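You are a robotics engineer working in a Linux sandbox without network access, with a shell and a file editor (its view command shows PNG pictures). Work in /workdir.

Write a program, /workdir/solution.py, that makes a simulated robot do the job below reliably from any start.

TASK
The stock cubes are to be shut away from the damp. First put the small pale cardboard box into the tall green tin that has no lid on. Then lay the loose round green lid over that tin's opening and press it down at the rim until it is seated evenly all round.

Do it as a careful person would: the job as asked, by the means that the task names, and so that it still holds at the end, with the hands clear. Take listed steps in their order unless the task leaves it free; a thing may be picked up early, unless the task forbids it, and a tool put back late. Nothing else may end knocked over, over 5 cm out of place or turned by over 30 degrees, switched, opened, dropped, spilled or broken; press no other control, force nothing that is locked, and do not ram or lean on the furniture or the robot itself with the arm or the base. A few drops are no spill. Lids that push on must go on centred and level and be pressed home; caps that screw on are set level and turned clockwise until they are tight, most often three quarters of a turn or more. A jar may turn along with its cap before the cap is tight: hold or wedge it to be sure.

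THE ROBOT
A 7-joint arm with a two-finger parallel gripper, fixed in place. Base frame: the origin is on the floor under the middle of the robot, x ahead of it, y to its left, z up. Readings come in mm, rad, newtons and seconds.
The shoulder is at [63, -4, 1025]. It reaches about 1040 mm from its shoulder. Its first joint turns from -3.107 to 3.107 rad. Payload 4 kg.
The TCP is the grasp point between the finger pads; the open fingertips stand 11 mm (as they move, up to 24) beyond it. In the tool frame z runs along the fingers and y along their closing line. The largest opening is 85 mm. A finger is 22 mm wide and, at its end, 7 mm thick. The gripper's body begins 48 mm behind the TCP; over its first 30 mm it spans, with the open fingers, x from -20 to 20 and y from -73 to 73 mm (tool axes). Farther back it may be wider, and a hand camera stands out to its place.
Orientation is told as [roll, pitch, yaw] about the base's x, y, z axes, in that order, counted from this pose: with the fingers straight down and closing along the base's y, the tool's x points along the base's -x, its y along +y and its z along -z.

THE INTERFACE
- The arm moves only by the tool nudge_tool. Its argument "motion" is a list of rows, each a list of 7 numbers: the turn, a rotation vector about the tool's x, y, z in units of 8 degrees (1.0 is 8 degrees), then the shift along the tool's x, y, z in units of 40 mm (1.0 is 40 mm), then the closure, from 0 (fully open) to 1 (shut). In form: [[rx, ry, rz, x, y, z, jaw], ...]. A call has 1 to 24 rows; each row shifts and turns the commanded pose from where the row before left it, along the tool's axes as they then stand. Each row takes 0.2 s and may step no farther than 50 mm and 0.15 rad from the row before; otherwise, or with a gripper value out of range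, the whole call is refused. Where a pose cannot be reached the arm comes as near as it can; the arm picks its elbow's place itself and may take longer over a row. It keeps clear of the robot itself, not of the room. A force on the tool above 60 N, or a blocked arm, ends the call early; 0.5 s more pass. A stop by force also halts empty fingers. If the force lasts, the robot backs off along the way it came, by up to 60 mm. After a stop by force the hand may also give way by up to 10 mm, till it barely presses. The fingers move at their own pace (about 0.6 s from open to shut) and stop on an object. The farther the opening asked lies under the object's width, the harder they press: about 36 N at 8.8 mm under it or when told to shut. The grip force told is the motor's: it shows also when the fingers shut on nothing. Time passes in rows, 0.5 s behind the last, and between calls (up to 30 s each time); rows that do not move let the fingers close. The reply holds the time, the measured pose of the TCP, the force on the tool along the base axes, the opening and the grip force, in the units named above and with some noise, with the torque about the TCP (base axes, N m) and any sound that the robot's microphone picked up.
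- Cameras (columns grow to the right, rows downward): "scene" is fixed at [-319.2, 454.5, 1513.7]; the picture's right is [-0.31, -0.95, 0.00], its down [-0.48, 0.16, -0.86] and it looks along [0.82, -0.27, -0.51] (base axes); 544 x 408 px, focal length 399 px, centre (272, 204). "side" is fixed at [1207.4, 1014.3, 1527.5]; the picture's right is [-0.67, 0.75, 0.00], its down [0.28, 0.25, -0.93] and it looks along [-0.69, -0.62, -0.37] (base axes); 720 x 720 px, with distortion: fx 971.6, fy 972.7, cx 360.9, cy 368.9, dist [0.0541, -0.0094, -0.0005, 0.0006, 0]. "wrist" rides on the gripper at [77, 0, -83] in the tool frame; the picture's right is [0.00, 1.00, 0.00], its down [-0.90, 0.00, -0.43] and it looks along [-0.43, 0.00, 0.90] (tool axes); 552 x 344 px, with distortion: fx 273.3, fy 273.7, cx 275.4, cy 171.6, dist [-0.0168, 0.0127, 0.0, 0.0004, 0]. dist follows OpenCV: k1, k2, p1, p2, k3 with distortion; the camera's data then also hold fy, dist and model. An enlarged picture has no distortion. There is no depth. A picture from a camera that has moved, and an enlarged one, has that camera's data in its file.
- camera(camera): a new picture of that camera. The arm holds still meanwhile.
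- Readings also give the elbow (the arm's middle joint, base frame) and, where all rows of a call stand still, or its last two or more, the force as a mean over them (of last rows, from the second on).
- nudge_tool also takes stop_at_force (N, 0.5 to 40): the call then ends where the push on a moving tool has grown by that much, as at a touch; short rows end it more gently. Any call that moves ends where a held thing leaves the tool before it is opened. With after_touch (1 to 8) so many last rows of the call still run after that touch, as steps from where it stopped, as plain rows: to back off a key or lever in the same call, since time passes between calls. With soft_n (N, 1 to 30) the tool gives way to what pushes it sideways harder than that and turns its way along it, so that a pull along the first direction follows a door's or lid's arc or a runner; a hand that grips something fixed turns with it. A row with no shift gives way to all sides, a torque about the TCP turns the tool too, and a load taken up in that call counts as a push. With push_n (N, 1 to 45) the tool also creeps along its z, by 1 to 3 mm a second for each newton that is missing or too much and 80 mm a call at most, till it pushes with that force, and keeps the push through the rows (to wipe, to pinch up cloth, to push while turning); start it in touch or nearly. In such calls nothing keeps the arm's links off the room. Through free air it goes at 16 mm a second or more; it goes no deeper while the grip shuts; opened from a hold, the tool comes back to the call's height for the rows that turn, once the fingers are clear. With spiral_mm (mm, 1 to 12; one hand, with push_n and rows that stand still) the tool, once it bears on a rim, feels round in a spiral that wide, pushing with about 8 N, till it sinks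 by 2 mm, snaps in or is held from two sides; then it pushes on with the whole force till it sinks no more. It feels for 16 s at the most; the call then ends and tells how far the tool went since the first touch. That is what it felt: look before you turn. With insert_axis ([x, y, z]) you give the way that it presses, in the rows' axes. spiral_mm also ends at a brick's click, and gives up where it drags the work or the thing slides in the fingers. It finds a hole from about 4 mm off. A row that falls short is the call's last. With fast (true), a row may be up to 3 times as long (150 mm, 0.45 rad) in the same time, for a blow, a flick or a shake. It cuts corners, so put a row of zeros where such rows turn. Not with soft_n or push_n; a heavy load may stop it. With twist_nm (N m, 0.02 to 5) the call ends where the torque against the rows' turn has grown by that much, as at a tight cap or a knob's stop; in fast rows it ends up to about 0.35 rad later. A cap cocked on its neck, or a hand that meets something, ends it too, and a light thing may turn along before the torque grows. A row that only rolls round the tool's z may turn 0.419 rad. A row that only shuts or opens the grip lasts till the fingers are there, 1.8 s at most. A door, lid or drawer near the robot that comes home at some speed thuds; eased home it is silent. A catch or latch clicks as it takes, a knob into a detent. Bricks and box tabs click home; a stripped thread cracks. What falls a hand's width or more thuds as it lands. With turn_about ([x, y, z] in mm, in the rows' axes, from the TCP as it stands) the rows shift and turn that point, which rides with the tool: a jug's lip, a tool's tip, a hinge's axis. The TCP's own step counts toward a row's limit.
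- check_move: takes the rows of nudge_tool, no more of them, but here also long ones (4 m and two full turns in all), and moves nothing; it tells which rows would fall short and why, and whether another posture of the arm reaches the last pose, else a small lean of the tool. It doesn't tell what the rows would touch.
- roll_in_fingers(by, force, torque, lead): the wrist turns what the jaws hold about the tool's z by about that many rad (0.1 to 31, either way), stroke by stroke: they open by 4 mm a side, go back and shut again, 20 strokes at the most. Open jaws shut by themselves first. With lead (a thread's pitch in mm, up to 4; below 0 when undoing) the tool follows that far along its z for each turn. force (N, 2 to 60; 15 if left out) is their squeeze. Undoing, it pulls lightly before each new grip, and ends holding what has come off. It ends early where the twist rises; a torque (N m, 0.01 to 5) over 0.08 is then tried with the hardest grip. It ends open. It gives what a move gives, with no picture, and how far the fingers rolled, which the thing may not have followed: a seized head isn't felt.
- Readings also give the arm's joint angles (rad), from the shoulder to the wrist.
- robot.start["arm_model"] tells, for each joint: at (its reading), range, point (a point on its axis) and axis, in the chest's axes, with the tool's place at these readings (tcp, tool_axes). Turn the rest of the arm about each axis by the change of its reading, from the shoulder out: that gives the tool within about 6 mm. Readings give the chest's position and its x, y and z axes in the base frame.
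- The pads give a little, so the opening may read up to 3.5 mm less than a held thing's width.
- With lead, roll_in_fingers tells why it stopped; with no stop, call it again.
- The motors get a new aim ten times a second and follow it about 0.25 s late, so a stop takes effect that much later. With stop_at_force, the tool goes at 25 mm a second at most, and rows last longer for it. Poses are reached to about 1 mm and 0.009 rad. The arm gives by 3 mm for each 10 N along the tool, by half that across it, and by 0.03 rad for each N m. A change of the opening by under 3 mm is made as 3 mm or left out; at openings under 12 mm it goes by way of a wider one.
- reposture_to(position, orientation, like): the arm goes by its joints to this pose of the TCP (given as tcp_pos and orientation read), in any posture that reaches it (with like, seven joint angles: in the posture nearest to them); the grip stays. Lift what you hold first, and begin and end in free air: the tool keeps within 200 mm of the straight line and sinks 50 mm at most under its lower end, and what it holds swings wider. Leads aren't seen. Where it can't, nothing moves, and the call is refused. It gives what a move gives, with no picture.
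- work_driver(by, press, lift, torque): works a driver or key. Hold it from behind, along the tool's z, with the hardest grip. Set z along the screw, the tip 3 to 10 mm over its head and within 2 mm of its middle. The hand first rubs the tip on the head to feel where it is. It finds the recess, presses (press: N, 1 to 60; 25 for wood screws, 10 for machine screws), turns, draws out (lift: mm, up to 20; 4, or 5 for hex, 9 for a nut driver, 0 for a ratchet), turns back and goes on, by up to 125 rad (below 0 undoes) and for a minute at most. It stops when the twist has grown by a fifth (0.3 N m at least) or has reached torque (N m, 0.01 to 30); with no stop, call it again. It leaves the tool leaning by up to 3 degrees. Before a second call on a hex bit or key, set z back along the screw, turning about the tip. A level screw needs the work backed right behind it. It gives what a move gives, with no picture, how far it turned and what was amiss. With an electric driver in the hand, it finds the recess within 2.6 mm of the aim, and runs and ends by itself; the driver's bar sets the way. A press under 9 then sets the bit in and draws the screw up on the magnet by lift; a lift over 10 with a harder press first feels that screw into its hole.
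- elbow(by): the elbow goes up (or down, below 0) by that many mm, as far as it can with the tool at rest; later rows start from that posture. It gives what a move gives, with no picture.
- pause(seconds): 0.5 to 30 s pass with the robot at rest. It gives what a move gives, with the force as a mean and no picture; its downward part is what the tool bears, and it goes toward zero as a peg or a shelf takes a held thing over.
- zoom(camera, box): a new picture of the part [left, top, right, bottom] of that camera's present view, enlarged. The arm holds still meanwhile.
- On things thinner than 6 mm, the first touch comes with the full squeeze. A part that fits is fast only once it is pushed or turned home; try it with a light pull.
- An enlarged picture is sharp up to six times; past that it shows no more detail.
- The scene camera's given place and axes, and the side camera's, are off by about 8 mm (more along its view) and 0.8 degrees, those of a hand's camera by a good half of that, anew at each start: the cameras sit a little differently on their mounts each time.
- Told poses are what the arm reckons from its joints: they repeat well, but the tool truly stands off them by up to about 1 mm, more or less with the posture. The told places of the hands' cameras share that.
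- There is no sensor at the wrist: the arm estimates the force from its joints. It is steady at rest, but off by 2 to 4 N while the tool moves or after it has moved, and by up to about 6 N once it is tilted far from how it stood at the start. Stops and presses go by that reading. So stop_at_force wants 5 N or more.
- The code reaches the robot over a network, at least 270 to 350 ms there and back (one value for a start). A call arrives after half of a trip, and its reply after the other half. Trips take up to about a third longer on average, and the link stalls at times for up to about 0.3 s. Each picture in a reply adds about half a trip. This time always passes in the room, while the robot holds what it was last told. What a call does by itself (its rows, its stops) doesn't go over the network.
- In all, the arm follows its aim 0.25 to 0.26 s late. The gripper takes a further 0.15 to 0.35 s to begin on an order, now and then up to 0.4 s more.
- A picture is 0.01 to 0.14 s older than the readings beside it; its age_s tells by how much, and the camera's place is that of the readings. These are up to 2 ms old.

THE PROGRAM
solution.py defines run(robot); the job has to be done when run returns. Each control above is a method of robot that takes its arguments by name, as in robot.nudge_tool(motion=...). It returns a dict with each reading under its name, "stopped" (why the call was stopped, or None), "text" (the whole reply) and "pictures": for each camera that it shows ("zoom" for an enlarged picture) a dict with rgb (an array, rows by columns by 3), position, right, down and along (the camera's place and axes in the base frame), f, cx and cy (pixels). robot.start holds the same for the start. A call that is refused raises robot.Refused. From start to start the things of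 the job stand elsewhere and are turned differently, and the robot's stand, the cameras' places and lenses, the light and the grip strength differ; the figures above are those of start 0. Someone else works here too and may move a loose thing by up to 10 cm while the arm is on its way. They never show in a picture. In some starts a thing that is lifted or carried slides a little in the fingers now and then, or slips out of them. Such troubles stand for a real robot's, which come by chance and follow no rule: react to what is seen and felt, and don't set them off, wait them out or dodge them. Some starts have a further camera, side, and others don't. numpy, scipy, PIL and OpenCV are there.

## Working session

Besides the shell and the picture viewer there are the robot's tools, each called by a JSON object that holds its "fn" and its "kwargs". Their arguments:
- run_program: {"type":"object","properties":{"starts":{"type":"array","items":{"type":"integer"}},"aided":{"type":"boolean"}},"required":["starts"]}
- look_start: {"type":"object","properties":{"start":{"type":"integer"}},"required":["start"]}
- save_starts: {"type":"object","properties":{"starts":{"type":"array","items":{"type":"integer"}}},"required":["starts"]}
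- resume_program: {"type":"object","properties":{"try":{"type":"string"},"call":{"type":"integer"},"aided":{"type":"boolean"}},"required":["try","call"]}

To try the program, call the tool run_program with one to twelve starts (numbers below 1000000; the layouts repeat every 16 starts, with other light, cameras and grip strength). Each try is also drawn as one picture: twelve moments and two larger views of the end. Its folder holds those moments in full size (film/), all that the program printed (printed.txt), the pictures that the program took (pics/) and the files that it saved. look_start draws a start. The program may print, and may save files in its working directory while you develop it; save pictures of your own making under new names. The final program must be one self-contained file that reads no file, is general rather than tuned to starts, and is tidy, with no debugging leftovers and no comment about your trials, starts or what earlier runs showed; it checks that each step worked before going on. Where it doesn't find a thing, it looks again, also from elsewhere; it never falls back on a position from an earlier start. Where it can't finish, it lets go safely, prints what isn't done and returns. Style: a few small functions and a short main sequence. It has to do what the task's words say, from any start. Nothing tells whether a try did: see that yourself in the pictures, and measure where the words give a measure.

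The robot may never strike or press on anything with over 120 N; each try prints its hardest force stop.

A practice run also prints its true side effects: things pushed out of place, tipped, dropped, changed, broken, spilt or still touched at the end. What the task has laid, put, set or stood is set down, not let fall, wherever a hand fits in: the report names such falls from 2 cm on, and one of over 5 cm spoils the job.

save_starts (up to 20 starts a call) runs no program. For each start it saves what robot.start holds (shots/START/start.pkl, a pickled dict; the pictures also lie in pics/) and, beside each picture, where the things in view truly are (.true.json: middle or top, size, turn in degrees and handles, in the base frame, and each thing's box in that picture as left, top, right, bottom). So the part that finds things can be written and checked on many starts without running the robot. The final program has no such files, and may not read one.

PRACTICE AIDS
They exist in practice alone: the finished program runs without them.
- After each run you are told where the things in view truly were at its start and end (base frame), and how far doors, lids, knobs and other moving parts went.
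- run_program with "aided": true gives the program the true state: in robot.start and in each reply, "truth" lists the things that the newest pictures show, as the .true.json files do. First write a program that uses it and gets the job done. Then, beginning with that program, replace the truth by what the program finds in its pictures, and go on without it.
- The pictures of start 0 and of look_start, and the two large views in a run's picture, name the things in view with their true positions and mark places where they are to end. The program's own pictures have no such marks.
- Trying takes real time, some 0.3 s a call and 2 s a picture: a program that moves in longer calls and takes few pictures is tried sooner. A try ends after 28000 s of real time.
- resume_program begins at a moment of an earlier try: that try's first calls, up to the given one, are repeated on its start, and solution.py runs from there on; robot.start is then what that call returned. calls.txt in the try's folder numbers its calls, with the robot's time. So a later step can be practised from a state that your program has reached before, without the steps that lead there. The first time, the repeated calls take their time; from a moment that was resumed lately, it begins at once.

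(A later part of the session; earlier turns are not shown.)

```bash
cd /workdir && wc -l final.py && cat final.py
```

```text
897 final.py
"""Put the stock cube box into the open tin, lay the lid on and press it home.

Lengths are in mm, angles in rad, places in the base frame.
"""
from collections import namedtuple
from contextlib import suppress
from dataclasses import dataclass
from functools import partial
from itertools import product

import cv2
import numpy as np
from scipy import ndimage, optimize
from scipy.spatial.transform import Rotation

# The things.
TABLE = 720.0
TIN_HALF, TIN_CORNER, TIN_TOP = 119.0, 20.0, TABLE + 348.0
HOLE_RADIUS, NECK_DEPTH = 81.2, 10.0
LID_RADIUS, LID_HEIGHT, RIM_RADIUS, GROOVE_RADIUS = 86.0, 7.5, 82.0, 76.0
HOME_FLOOR, HOME_RIM = -4.9, 2.8  # heights of the seated lid's floor and rim over the tin's top
BOX_SIZES = ((88.0, 24.0, 72.0), (88.0, 72.0, 24.0))  # on edge and flat

# The robot.
SHOULDER = np.array([60.0, 0.0, 1025.0])
UPPER_ARM, FOREARM, HAND_LENGTH, LINK_RADIUS = 420.0, 314.0, 309.5, 55.0
FULL_GAP, FINGERTIP, TIP_HALF_SIZE = 85.0, 24.0, (11.0, 7.0)
MOUNT_SPREAD = np.array([4.0, 4.0, 4.0, 0.008, 0.008, 0.008])  # likely shift and turn of the hand camera
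HAND_BALLS = np.array([[0, -50, -58, 25], [0, 50, -58, 25], [-32, 0, -103, 26], [75, -25, -108, 28],
                       [75, 25, -108, 28], [55, -22, -155, 28], [55, 22, -155, 28], [0, 0, -110, 42],
                       [0, 0, -170, 45], [0, 0, -240, 48]], float)  # x, y, z, radius in the tool frame
UP = np.array([0.0, 0.0, 1.0])
FINGERS_DOWN = np.diag([-1.0, 1.0, -1.0])

# The work.
CRUISE = TIN_TOP + 100.0
LID_CRUISE, HANGING_CRUISE = TIN_TOP + 155.0, TIN_TOP + 200.0  # high enough for a lid that droops, or hangs down
EASY_REACH, RAKE_LENGTH = 560.0, 80.0
PINCH_DEPTH, LAYING_SLOPE = 19.0, 0.04  # of the lid's top beyond the TCP; of the lid as it is laid on
PRESS_RADIUS, CORNER_RADIUS = 57.0, 112.0  # the fingertips just inside the lid's rim, and on the tin beside it
SEARCH_PLACES = ((290, 1.4), (290, 2.1), (290, 0.7), (520, 1.4), (290, -1.4), (290, -0.7), (290, -2.1),
                 (250, 0.0), (520, -1.4), (520, 2.0), (520, -2.0))  # distance and direction from the tin

Grasp = namedtuple("Grasp", "point axes rating")
Origin = namedtuple("Origin", "point axes")


@dataclass
class Thing:
    top: np.ndarray  # the middle of its top face
    yaw: float = 0.0
    size: tuple = ()


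class Trouble(Exception):
    """A step did not work."""


class OutOfReach(Trouble):
    """The arm has no good posture for a pose."""


class Exhausted(Trouble):
    """A step did not work, though it has tried all that it can."""


# ---------------------------------------------------------------- moving

def turn(vector):
    return Rotation.from_rotvec(vector).as_matrix()


def heading(angle):
    return np.array([np.cos(angle), np.sin(angle), 0.0])


def bearing(point, origin=SHOULDER):
    return np.arctan2(point[1] - origin[1], point[0] - origin[0])


def apart(first, second):
    return np.linalg.norm((first - second)[:2])


def at_height(point, z):
    return np.array([point[0], point[1], z])


def polar(point):
    return np.array([apart(point, SHOULDER), bearing(point), point[2]])


def tool_axes(yaw, tilt=(0.0, 0.0, 0.0)):
    return turn(tilt) @ turn(yaw * UP) @ FINGERS_DOWN


def tilt_of(downward):
    """The turn that takes straight down to this direction."""
    return np.cross(downward, UP) / np.sinc(np.arccos(np.clip(-downward[2], -1, 1)) / np.pi)


def yaw_of(axes):
    level = turn(-tilt_of(axes[:, 2])) @ axes
    return np.arctan2(-level[1, 0], -level[0, 0])


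def last_joint(point, yaw):
    return (yaw - bearing(point)) % (2 * np.pi) - np.pi


def elbow_for(wrist):
    """Where the raised elbow is with the wrist there; None if the arm is too stretched or folded."""
    span = np.linalg.norm(wrist - SHOULDER)
    if not 300 < span < 718:
        return None
    slope = (np.arcsin((wrist - SHOULDER)[2] / span)
             + np.arccos((span ** 2 + UPPER_ARM ** 2 - FOREARM ** 2) / (2 * span * UPPER_ARM)))
    return SHOULDER + UPPER_ARM * (np.cos(slope) * heading(bearing(wrist)) + np.sin(slope) * UP)


def leaned(point, axes, offset=(0.0, 0.0, 0.0)):
    """The axes, leaned outward just enough to bring that offset from the TCP to the point."""
    for lean in np.arange(0.0, 1.0, 0.01):
        result = turn(lean * heading(bearing(point) - np.pi / 2)) @ axes
        wrist = point - result @ offset - HAND_LENGTH * result[:, 2]
        elbow = elbow_for(wrist)
        if elbow is not None and (wrist - elbow) @ result[:, 2] > FOREARM * np.cos(1.93):
            return result
    raise OutOfReach("a place is out of reach")


def clearance(point, axes, tin):
    """The least room between the tin and the hand or arm, on the way down to that pose."""
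    balls = []
    for z in np.linspace(point[2], CRUISE, 4):
        tcp = at_height(point, z)
        hand = leaned(tcp, axes)
        wrist = tcp - HAND_LENGTH * hand[:, 2]
        elbow = elbow_for(wrist)
        balls += [[*(tcp + hand @ ball[:3]), ball[3]] for ball in HAND_BALLS]
        balls += [[*p, LINK_RADIUS] for end in (SHOULDER, wrist) for p in np.linspace(elbow, end, 8)]
    balls = np.array(balls)
    local = (balls[:, :3] - tin.top) @ turn(tin.yaw * UP)
    beside = np.linalg.norm(np.maximum(np.abs(local[:, :2]) - TIN_HALF + TIN_CORNER, 0), axis=1) - TIN_CORNER
    return np.min(np.hypot(np.maximum(beside, 0), np.maximum(local[:, 2], 0)) - balls[:, 3])


class Arm:
    """The robot with its newest readings, the sounds heard so far and its camera's mounting error."""

    def __init__(self, robot):
        self.robot, self.state, self.jaw, self.sounds = robot, robot.start, 0.0, ""
        self.mount = np.zeros(6)
        self.loaded, self.origin, self.overhang = False, None, 0.0

    def call(self, control, **arguments):
        try:
            reply = getattr(self.robot, control)(**arguments)
        except self.robot.Refused as refusal:
            raise Trouble(str(refusal)) from refusal
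        self.state = {**self.state, **reply}
        self.sounds += "".join(line for line in reply["text"].splitlines() if line.startswith("heard"))
        empty = self.state["finger_gap"] < FULL_GAP * (1 - self.jaw) + 1.5
        if self.loaded and (empty or "left the tool" in str(reply["stopped"])):
            self.loaded = False
            raise Trouble("the load slipped out of the fingers")
        return reply

    @property
    def tcp(self):
        return np.array(self.state["tcp_pos"], float)

    @property
    def axes(self):
        return Rotation.from_euler("xyz", self.state["orientation"]).as_matrix() @ FINGERS_DOWN

    @property
    def tip_height(self):
        """The height of the lowest edge of the shut fingertips."""
        return self.tcp[2] + FINGERTIP * self.axes[2, 2] - np.abs(self.axes[2, :2]) @ TIP_HALF_SIZE

    def to_load(self, yaw):
        """From the TCP to the middle of the load, with the hand turned that way."""
        return self.loaded * self.overhang * heading(yaw + np.pi / 2)

    def follow(self, poses, step, **options):
        """Go through the poses in rows of at most step; tells why it stopped, if it did."""
        rows, point, axes = [], self.tcp, self.axes
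        for goal, goal_axes in poses:
            spin, shift = Rotation.from_matrix(axes.T @ goal_axes).as_rotvec(), goal - point
            count = int(max(np.linalg.norm(shift) / step, np.linalg.norm(spin) / 0.13)) + 1
            for _ in range(count):
                rows.append([*np.degrees(spin / count) / 8, *(axes.T @ shift / count / 40), self.jaw])
                axes = axes @ turn(spin / count)
            point = goal
        for first in range(0, len(rows), 24):
            reply = self.call("nudge_tool", motion=np.array(rows[first:first + 24]).tolist(), **options)
            if reply["stopped"] or "out of reach" in reply["text"]:
                return reply["stopped"] or "out of reach"
        return None

    def way_to(self, goal, axes, step):
        """Poses that take the load's middle on an arc round the shoulder, turning as the last joint allows."""
        yaw, tilt, end_tilt = yaw_of(self.axes), tilt_of(self.axes[:, 2]), tilt_of(axes[:, 2])
        wound = bearing(self.tcp) + self.state["joint angles"][6] - np.pi
        yaw += 2 * np.pi * np.round((wound - yaw) / (2 * np.pi))
        end_yaw = bearing(goal) + last_joint(goal, yaw_of(axes)) - np.pi
        angle = np.hypot(end_yaw - yaw, np.linalg.norm(end_tilt - tilt))
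        count = int(max(np.linalg.norm(goal - self.tcp) / step, angle / 0.11)) + 1
        start, end = polar(self.tcp + self.to_load(yaw)), polar(goal + self.to_load(end_yaw))
        for share in np.arange(1, count + 1) / count:
            (radius, direction, z), turned = start + share * (end - start), yaw + share * (end_yaw - yaw)
            point = at_height(SHOULDER + radius * heading(direction), z) - self.to_load(turned)
            yield point, leaned(point, tool_axes(turned, tilt + share * (end_tilt - tilt)))

    def move(self, goal, axes=None):
        """Go through free air, slower with a load, and make sure of having got there."""
        axes, step = self.axes if axes is None else axes, 25.0 if self.loaded else 40.0
        for _ in range(3):
            stopped = self.follow(list(self.way_to(goal, axes, step)), step)
            if stopped and stopped != "out of reach":
                raise Trouble(stopped)
            if abs(self.state["joint angles"][2]) > 0.4:
                self.call("elbow", by=100)
            if np.linalg.norm(self.tcp - goal) < 4:
                return
        raise OutOfReach("the arm did not get where it was sent")

    def rise(self):
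        if self.tcp[2] < CRUISE - 10:
            self.move(at_height(self.tcp, CRUISE))

    def travel(self, goal, axes):
        """Rise, cross above everything on the table and come down."""
        self.rise()
        self.move(at_height(goal, max(goal[2], CRUISE)), axes)
        if goal[2] < CRUISE:
            self.move(goal, axes)

    def unwind(self, goal, yaw):
        """Go by the joints, high over the table, into the upright posture that the moves rely on."""
        angles = Rotation.from_matrix(leaned(goal, tool_axes(yaw)) @ FINGERS_DOWN).as_euler("xyz")
        self.call("reposture_to", position=goal.tolist(), orientation=angles.tolist(),
                  like=[float(bearing(goal)), 0.3, 0.0, 0.9, 0.0, 1.9, float(last_joint(goal, yaw))])

    def touch(self, goal, step=1.5):
        """Go gently toward the goal; tells whether the hand met something on the way."""
        stopped = self.follow([(goal, self.axes)], step, stop_at_force=6)
        if stopped == "out of reach":
            raise Trouble(stopped)
        return bool(stopped)

    def push(self, force):
        downward = (-UP @ self.axes).tolist()
        self.call("nudge_tool", motion=[[0, 0, 0, 0, 0, 0, self.jaw]] * 8, push_n=force, insert_axis=downward)

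    def back_off(self):
        self.call("nudge_tool", motion=[[0, 0, 0, 0, 0, -0.3, self.jaw]] * 4)

    def grip(self, gap):
        self.jaw, self.loaded = 1 - min(gap / FULL_GAP, 1.0), False
        self.call("nudge_tool", motion=[[0, 0, 0, 0, 0, 0, self.jaw]] * 5)

    def take(self, gap, least, most, overhang=0.0):
        """Close to that gap on a thing whose thickness is within those bounds; note its place on the table."""
        self.grip(gap)
        if not least < self.state["finger_gap"] < most:
            raise Trouble("the fingers did not close on the thing")
        self.loaded, self.overhang = True, overhang
        if self.tcp[2] < TIN_TOP or self.origin is None:
            self.origin = Origin(self.tcp, self.axes)

    def release(self):
        self.grip(self.state["finger_gap"] + 12)

    def aim(self, target, distance, yaw):
        """Hold the hand that far off the target, with the target in its camera's free view."""
        yaw = bearing(target) + np.clip(last_joint(target, yaw), -2.7, 2.7) - np.pi
        offset = np.array([45.0 - 0.22 * distance, 0.0, distance])
        axes = leaned(target, tool_axes(yaw), offset)
        self.travel(target - axes @ offset, axes)

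    def look(self, camera="wrist"):
        picture = self.call("camera", camera=camera)["pictures"][camera]
        return remounted(picture, self.mount) if camera == "wrist" else picture


# ---------------------------------------------------------------- seeing

def camera_axes(picture):
    return np.array([picture["right"], picture["down"], picture["along"]], float)


def remounted(picture, mount):
    """The picture with its camera shifted and turned by the measured error of its mount."""
    axes = camera_axes(picture).T
    right, down, along = (axes @ turn(mount[3:])).T
    return dict(picture, position=picture["position"] + axes @ mount[:3], right=right, down=down, along=along)


def sample(picture, image, points):
    """The image's values where the points show in it; NaN for those out of view."""
    local = (points - picture["position"]) @ camera_axes(picture).T
    x, y = np.moveaxis(np.clip(local[..., :2] / np.maximum(local[..., 2:], 1e-6), -1.5, 1.5), -1, 0)
    k1, k2, p1, p2, k3 = picture.get("dist", np.zeros(5))
    r2 = x * x + y * y
    scale = 1 + k1 * r2 + k2 * r2 ** 2 + k3 * r2 ** 3
    column = picture["cx"] + picture["f"] * (x * scale + 2 * p1 * x * y + p2 * (r2 + 2 * x * x))
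    row = picture["cy"] + picture.get("fy", picture["f"]) * (y * scale + 2 * p2 * x * y + p1 * (r2 + 2 * y * y))
    return ndimage.map_coordinates(image, [row, column], order=1, cval=np.nan)


def channels(picture):
    return np.moveaxis(cv2.GaussianBlur(picture["rgb"].astype(np.float32) / 100, (0, 0), 0.7), -1, 0)


def paint(picture):
    """High on lit green paint, low in the dark of the tin and on all that is not green."""
    red, green, blue = channels(picture)
    return green - (red + blue) / 2


def greenness(picture):
    red, green, _ = channels(picture)
    return np.log((green + 0.2) / (red + 0.2))


def paleness(picture):
    red, green, blue = colours = channels(picture)
    return (2 * np.minimum(red, green) + blue) / 3 / np.percentile(colours.max(0), 95)


def spokes(count, normal=UP):
    first = np.cross([0.0, 1.0, 0.0], normal)
    first /= np.linalg.norm(first)
    angles = np.linspace(0, 2 * np.pi, count, endpoint=False)[:, None]
    return np.cos(angles) * first + np.sin(angles) * np.cross(normal, first)


def ring(high, low):
    """A pattern, that is pairs of points, the first brighter than the second: here at two radii."""
    return np.stack([high * spokes(36), low * spokes(36)], 1)


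def rectangle(length, width, yaw, margins):
    """The pattern of a rectangle that is brighter than what lies those margins outside it."""
    pairs = []
    for side, (half, span) in enumerate([(length / 2, width), (width / 2, length)] * 2):
        outward, along = heading(yaw + side * np.pi / 2), heading(yaw + (side + 1) * np.pi / 2)
        for share, margin in product(np.linspace(-0.35, 0.35, min(5, int(span / 12))), margins):
< truncated lines 353-538 >
...o be seen")


def calibrate(arm, tin):
    """Measure how the hand camera sits on its mount, from four views of the tin's opening."""
    views = []
    for yaw, distance in ((-1.0, 160), (-2.4, 105), (-3.9, 160), (-5.2, 105)):
        arm.aim(tin.top + 30 * heading(bearing(tin.top) + yaw - np.pi / 2), distance, bearing(tin.top) + yaw)
        picture = arm.look()
        views.append((picture, hole_edges(picture, guess_tin(picture, tin.top, 150)[1])))

    def misses(x):
        return np.concatenate([hole_misses(remounted(picture, x[2:] * MOUNT_SPREAD), sights, x[:2])
                               for picture, sights in views])

    x, left = robust_fit(misses, np.r_[tin.top[:2], np.zeros(6)], [0, 0] + [2.5] * 6)
    if np.sum(left < 1) < max(100, 0.7 * len(left)):
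        raise Trouble("the hand camera's views of the tin do not agree")
    tin.top, arm.mount = at_height(x, TIN_TOP), x[2:] * MOUNT_SPREAD


def survey(arm, tin):
    """Find the tin in the first pictures, then measure it, and the hand camera's mount, from above."""
    pictures = arm.robot.start["pictures"].values()
    guesses = [guess_tin(picture, at_height(SHOULDER, TIN_TOP), 800) for picture in pictures]
    tin.top = max(guesses, key=lambda guess: guess[0])[1]
    arm.unwind(at_height(SHOULDER + 420 * heading(bearing(tin.top)), CRUISE + 60), bearing(tin.top) - 1.0)
    locate(arm, tin, -1.0)
    calibrate(arm, tin)


def look_down(arm, tin, distance, yaw):
    """A picture of the tin's top from that far above, with the fingers out of the way."""
    arm.grip(FULL_GAP)
    arm.aim(tin.top, distance, bearing(tin.top) + yaw)
    return arm.look()


def search(arm, spot, tin, side):
    """Look down all round the tin, from the given side on, and at its top, until the thing shows."""
    around = [at_height(tin.top + radius * heading(bearing(tin.top) + side * angle), TABLE)
              for radius, angle in SEARCH_PLACES]
    for place in around + [tin.top]:
        with suppress(OutOfReach):
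            arm.aim(place, CRUISE + 52 - place[2], bearing(tin.top, place))
            thing = spot(arm.look(), place)
            if thing is not None:
                return thing
    return None


def rated(grasps, tin):
    """The grasps that the arm can make, each with a rating for its ease and its room to the tin."""
    for point, axes, awkward in grasps:
        with suppress(OutOfReach):
            axes = leaned(point, axes)
            room = clearance(point, axes, tin)
            if room > 4 and abs(last_joint(point, yaw_of(axes))) < 2.8:
                yield Grasp(point, axes, min(room, 30) + min(room, 60) / 20 - awkward - 40 * abs(axes[2, 1]))


def hover(arm, grasps, tin):
    """Hold the hand over the best of the grasps, and give that one."""
    best = max(rated(grasps, tin), key=lambda grasp: grasp.rating, default=None)
    if best is None:
        raise Trouble("the hand cannot get at it")
    arm.travel(best.point + 90 * UP, best.axes)
    return best


def rakes(thing):
    """Poses with the shut fingertips on the thing's top and the hand leaning far over, best toward easy reach."""
    for direction, yaw in product(np.arange(24) * np.pi / 12, (0, np.pi)):
        axes = tool_axes(direction + yaw, 0.65 * heading(direction + np.pi / 2))
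        end = thing.top + RAKE_LENGTH * heading(direction)
        yield thing.top - FINGERTIP * axes[:, 2], axes, abs(apart(end, SHOULDER) - EASY_REACH) / 2


def draw_out(arm, thing, tin):
    """Slide a thing toward the leaning hand, with a light press on its top."""
    arm.grip(0)
    point, axes, _ = hover(arm, rakes(thing), tin)
    arm.move(point + 25 * UP, axes)
    if arm.touch(point - 10 * UP):
        goal = arm.tcp + RAKE_LENGTH * heading(bearing(point - axes[:, 2], point))
        arm.follow([(goal, arm.axes)], 6, push_n=8, insert_axis=(-UP @ arm.axes).tolist())
    arm.back_off()


def close_in(arm, thing, spot, grasps, tin):
    """Hover over a thing until a last look confirms its place; gives the thing and the grasp."""
    for _ in range(4):
        if not any(rated(grasps(thing), tin)):
            draw_out(arm, thing, tin)
            raise Trouble("it lay where the hand could not grip it")
        best = hover(arm, grasps(thing), tin)
        before, thing = thing, spot(arm.look(), thing.top)
        if thing is None:
            break
        alike = [grasp for grasp in rated(grasps(thing), tin)
                 if apart(grasp.point, best.point) < 15 and np.trace(grasp.axes.T @ best.axes) > 2.85]
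        if alike and thing.size == before.size:
            return thing, max(alike, key=lambda grasp: np.trace(grasp.axes.T @ best.axes))
    raise Trouble("it is no longer where it was seen")


# ---------------------------------------------------------------- the box

def box_grasps(box):
    """Grips across the box from above, upright or leaning, with both fingers down at its sides."""
    _, width, height = box.size
    point = box.top - min(15, height - 22) * UP
    for flip, pitch, roll in product((0, np.pi), (0, 0.25, -0.25, 0.5, -0.5), (0, 0.2, -0.2, 0.4, -0.4)):
        tilt = pitch * heading(box.yaw + np.pi / 2) + roll * heading(box.yaw)
        with suppress(OutOfReach):
            axes = leaned(point, tool_axes(box.yaw + flip, tilt))
            if abs(axes[2, 1]) * width < 0.65 * height:
                yield point, axes, 20 * abs(pitch) + 10 * abs(roll)


def take_box(arm, box, tin):
    """Grip the box across its width and lift it."""
    box, (point, axes, _) = close_in(arm, box, spot_box, box_grasps, tin)
    width = box.size[1]
    arm.grip(width + 32)
    arm.move(point + 45 * UP, axes)
    if arm.touch(point, 4):
        arm.move(arm.tcp + 6 * UP)
    if arm.tcp[2] > point[2] + 20:
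        raise Trouble("the fingers met something on the way down to the box")
    arm.take(width - 7, width - 4, width + 10)
    arm.rise()


def put_in(arm, tin):
    """Lower the box as deep as the hand fits through the neck and let go; tells if it was heard to land."""
    locate(arm, tin, 2.0)
    axes = tool_axes(bearing(tin.top) + 2.0)
    arm.move(at_height(tin.top, CRUISE), axes)
    arm.move(tin.top + 80 * UP, axes)
    if arm.touch(tin.top - 70 * UP, 5) and arm.tcp[2] > TIN_TOP:
        raise Trouble("the box met the tin on the way in")
    arm.sounds = ""
    arm.release()
    arm.rise()
    return "thud" in arm.sounds


def stow_box(arm, tin):
    """Find the box, put it in and look that it is there."""
    arm.grip(FULL_GAP)
    box, landed = search(arm, spot_box, tin, -1), False
    if box is not None:
        take_box(arm, box, tin)
        landed = put_in(arm, tin)
    if not (shows_box(look_down(arm, tin, 100, 2.0), tin) or landed):
        raise Exhausted("the box is nowhere to be seen")


# ---------------------------------------------------------------- the lid

def lid_grasps(toward, lid):
    """Pinches of the rim, with the lid lying along the tool's y, best in that direction from the fingers."""
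    for swing in (np.arange(-6, 6) + 0.5) * np.pi / 6:
        inward = toward + swing
        yield lid.top - RIM_RADIUS * heading(inward) + PINCH_DEPTH * UP, tool_axes(inward - np.pi / 2), 5 * abs(swing)


def pinch(arm, point, axes):
    """Close on the lid's rim; gives its thickness there."""
    arm.grip(28)
    arm.move(point + 20 * UP, axes)
    if arm.touch(point) and arm.tcp[2] > point[2] + 3:
        raise Trouble("the fingers did not come down astride the lid's rim")
    arm.take(0, 5, 13, overhang=LID_RADIUS)
    return arm.state["finger_gap"]


def take_lid(arm, lid, tin):
    """Pinch the rim on the side away from the tin, and not at a thick spot, where the lid would tip."""
    toward = bearing(tin.top, lid.top)
    if lid.top[2] > TIN_TOP:
        point, axes, _ = hover(arm, lid_grasps(toward, lid), tin)
    else:
        lid, (point, axes, _) = close_in(arm, lid, spot_lid, partial(lid_grasps, toward), tin)
    if pinch(arm, point, axes) > 8.3:
        beside = turn(np.pi / 12 * UP)
        pinch(arm, lid.top + beside @ (point - lid.top), beside @ axes)
    if lid.top[2] > TIN_TOP:
        arm.follow([(arm.tcp + 60 * UP, arm.axes)], 3)  # slowly, for a cocked lid may cling to the neck
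        arm.move(at_height(arm.tcp, LID_CRUISE))
    else:
        arm.move(arm.tcp + 75 * UP)


def bring_over(arm, tin):
    """Carry the lid low to the tin's side, up there, and across until it is over the opening."""
    axes = tool_axes(yaw_of(arm.axes))
    over = tin.top - LID_RADIUS * axes[:, 1]
    if arm.tcp[2] < TIN_TOP:
        beside = over + 280 * heading(bearing(arm.tcp, over))
        arm.move(at_height(beside, arm.tcp[2]), axes)
        arm.move(at_height(beside, LID_CRUISE), axes)
    if arm.state["finger_gap"] < 5:
        raise Trouble("the lid has tipped over in the fingers")
    arm.move(at_height(over, arm.tcp[2]), axes)


def put_on(arm, tin):
    """Measure the opening and the held lid, and set the lid down on it, the pinched side just first."""
    locate(arm, tin, -np.pi / 2)
    middle, normal = spot_held_lid(arm.look(), arm.tcp, arm.axes)
    axes = tool_axes(bearing(tin.top) - np.pi / 2)
    axes = turn(LAYING_SLOPE * np.cross(axes[:, 1], UP)) @ turn(-tilt_of(axes @ normal)) @ axes
    point = tin.top + LAYING_SLOPE * LID_RADIUS * UP - axes @ middle
    arm.move(point + 40 * UP, axes)
    arm.move(point + 18 * UP, axes)
    arm.touch(point - 2 * UP)
    arm.release()
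    arm.move(arm.tcp + 30 * UP)


def lid_on(arm, tin):
    """The lid, if it lies on the tin; also notes where the tin stands, if it has moved."""
    picture = look_down(arm, tin, 170, -np.pi / 2)
    outline = spot_outline(picture, tin.top, 110)
    if apart(outline.top, tin.top) > 5:
        tin.top, tin.yaw = outline.top, outline.yaw
    return spot_laid_lid(picture, tin.top)


def poise(arm, place, tin):
    """Hold the shut fingertips over a place, lying along the tin's neck; gives the TCP that puts them there."""
    yaw = min(bearing(place, tin.top) + np.array([-0.5, 0.5]) * np.pi, key=lambda yaw: abs(last_joint(place, yaw)))
    axes = leaned(place + 22 * UP, tool_axes(yaw), (0.0, 0.0, FINGERTIP))
    tcp = place - FINGERTIP * axes[:, 2]
    arm.move(at_height(arm.tcp, max(arm.tcp[2], tcp[2] + 25)))
    arm.move(tcp + 25 * UP, axes)
    arm.move(tcp + 16 * UP, axes)
    return tcp


def feel_top(arm, tin):
    """Touch the tin's top at its four corners; gives the true place on it for a radius and a direction."""
    corners, heights = tin.yaw + (np.arange(4) + 0.5) * np.pi / 2, []
    for corner in corners:
        if not arm.touch(poise(arm, tin.top + CORNER_RADIUS * heading(corner), tin) - 12 * UP):
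            raise Trouble("the fingertips did not find the tin's top where it was seen")
        arm.push(6)
        heights.append(arm.tip_height)

    def on_top(radius, direction):
        slope = np.cos(direction - corners) @ heights / (2 * CORNER_RADIUS)
        return at_height(tin.top + radius * heading(direction), np.mean(heights) + radius * slope)

    return on_top


def rest_on(arm, home, tin):
    """Rest the fingertips lightly on the lid; gives how far it stands above its home there."""
    arm.follow([(poise(arm, home, tin) - 3.5 * UP, arm.axes)], 2)
    if arm.tip_height < home[2] - 2.3:
        raise Trouble("the lid gives way under the fingertips")
    return arm.tip_height - home[2]


def ease_in(arm, floors, tin):
    """Feel all round whether the lid lies in the neck; where it rides on it, slide it inward and feel again."""
    for _ in range(3):
        riding = next((floor for floor in floors if rest_on(arm, floor, tin) > 2.8), None)
        if riding is None:
            return True
        arm.follow([(arm.tcp + 4.5 * heading(bearing(tin.top, riding)), arm.axes)], 0.6)
        arm.back_off()
    return False


def press(arm, home, forces):
    """Press with those forces in turn and ease off; gives how far the lid then stands above its home there."""
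    for force in (*forces, 5):
        arm.push(force)
    proud = arm.tip_height - home[2]
    arm.back_off()
    return proud


def seat_lid(arm, lid, tin):
    """Press the lid in just inside its rim, then down all round the rim; False if it keeps riding on the neck."""
    arm.grip(0)
    on_top, directions = feel_top(arm, tin), bearing(lid.top, tin.top) + np.arange(4) * np.pi / 2
    floors = [on_top(PRESS_RADIUS, direction) + HOME_FLOOR * UP for direction in directions]
    if not ease_in(arm, floors, tin):
        return False
    press(arm, floors[-1], (20, 45))
    for direction in directions:
        rim = on_top(RIM_RADIUS, direction) + HOME_RIM * UP
        proud = rest_on(arm, rim, tin)
        give = proud - press(arm, rim, (20, 33))
        if max(proud, give) > 1.2:
            raise Exhausted("the lid's rim does not lie firmly at its full depth all round")
    arm.rise()
    return True


def shut_tin(arm, tin):
    """Lay the lid on and seat it; if it misses the neck, lay it anew."""
    for _ in range(5):
        lid = lid_on(arm, tin)
        if lid is not None and apart(lid.top, tin.top) < 6:
            if seat_lid(arm, lid, tin):
                return
            lid = lid_on(arm, tin)
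        lid = lid or search(arm, spot_lid, tin, 1)
        if lid is None:
            raise Exhausted("the lid is nowhere to be seen")
        take_lid(arm, lid, tin)
        bring_over(arm, tin)
        put_on(arm, tin)
    raise Exhausted("the lid would not come to lie in the tin's neck")


# ---------------------------------------------------------------- the job

def let_go(arm):
    """Set any load back on the table, drawing a hanging lid out flat, and lift the hand clear."""
    with suppress(Trouble):
        if arm.loaded:
            point, axes = arm.origin
            slant = 0.64 * arm.to_load(yaw_of(axes))
            arm.move(at_height(arm.tcp, HANGING_CRUISE))
            arm.move(at_height(point + slant, HANGING_CRUISE), axes)
            arm.move(point + slant + 190 * UP, axes)
            arm.move(point - slant + 125 * UP, axes)
            arm.touch(point - slant, 4)
    with suppress(Trouble):
        arm.release()
        arm.rise()


def persist(step, arm, tin):
    """Begin a step anew after each trouble, until it has worked or patience is at an end."""
    patience = 18
    while True:
        try:
            return step(arm, tin)
        except Trouble as trouble:
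            let_go(arm)
            patience -= 6 if isinstance(trouble, Exhausted) else 1
            if patience <= 0:
                raise


def run(robot):
    steps = {"find the tin": survey, "put the box into the tin": stow_box, "seat the lid on the tin": shut_tin}
    arm, tin = Arm(robot), Thing(None)
    for index, step in enumerate(steps.values()):
        try:
            persist(step, arm, tin)
        except Trouble as trouble:
            print(f"Not done: {', '.join(list(steps)[index:])} ({trouble}).")
            return
    print("The box is in the tin, and the lid is seated all round.")
```

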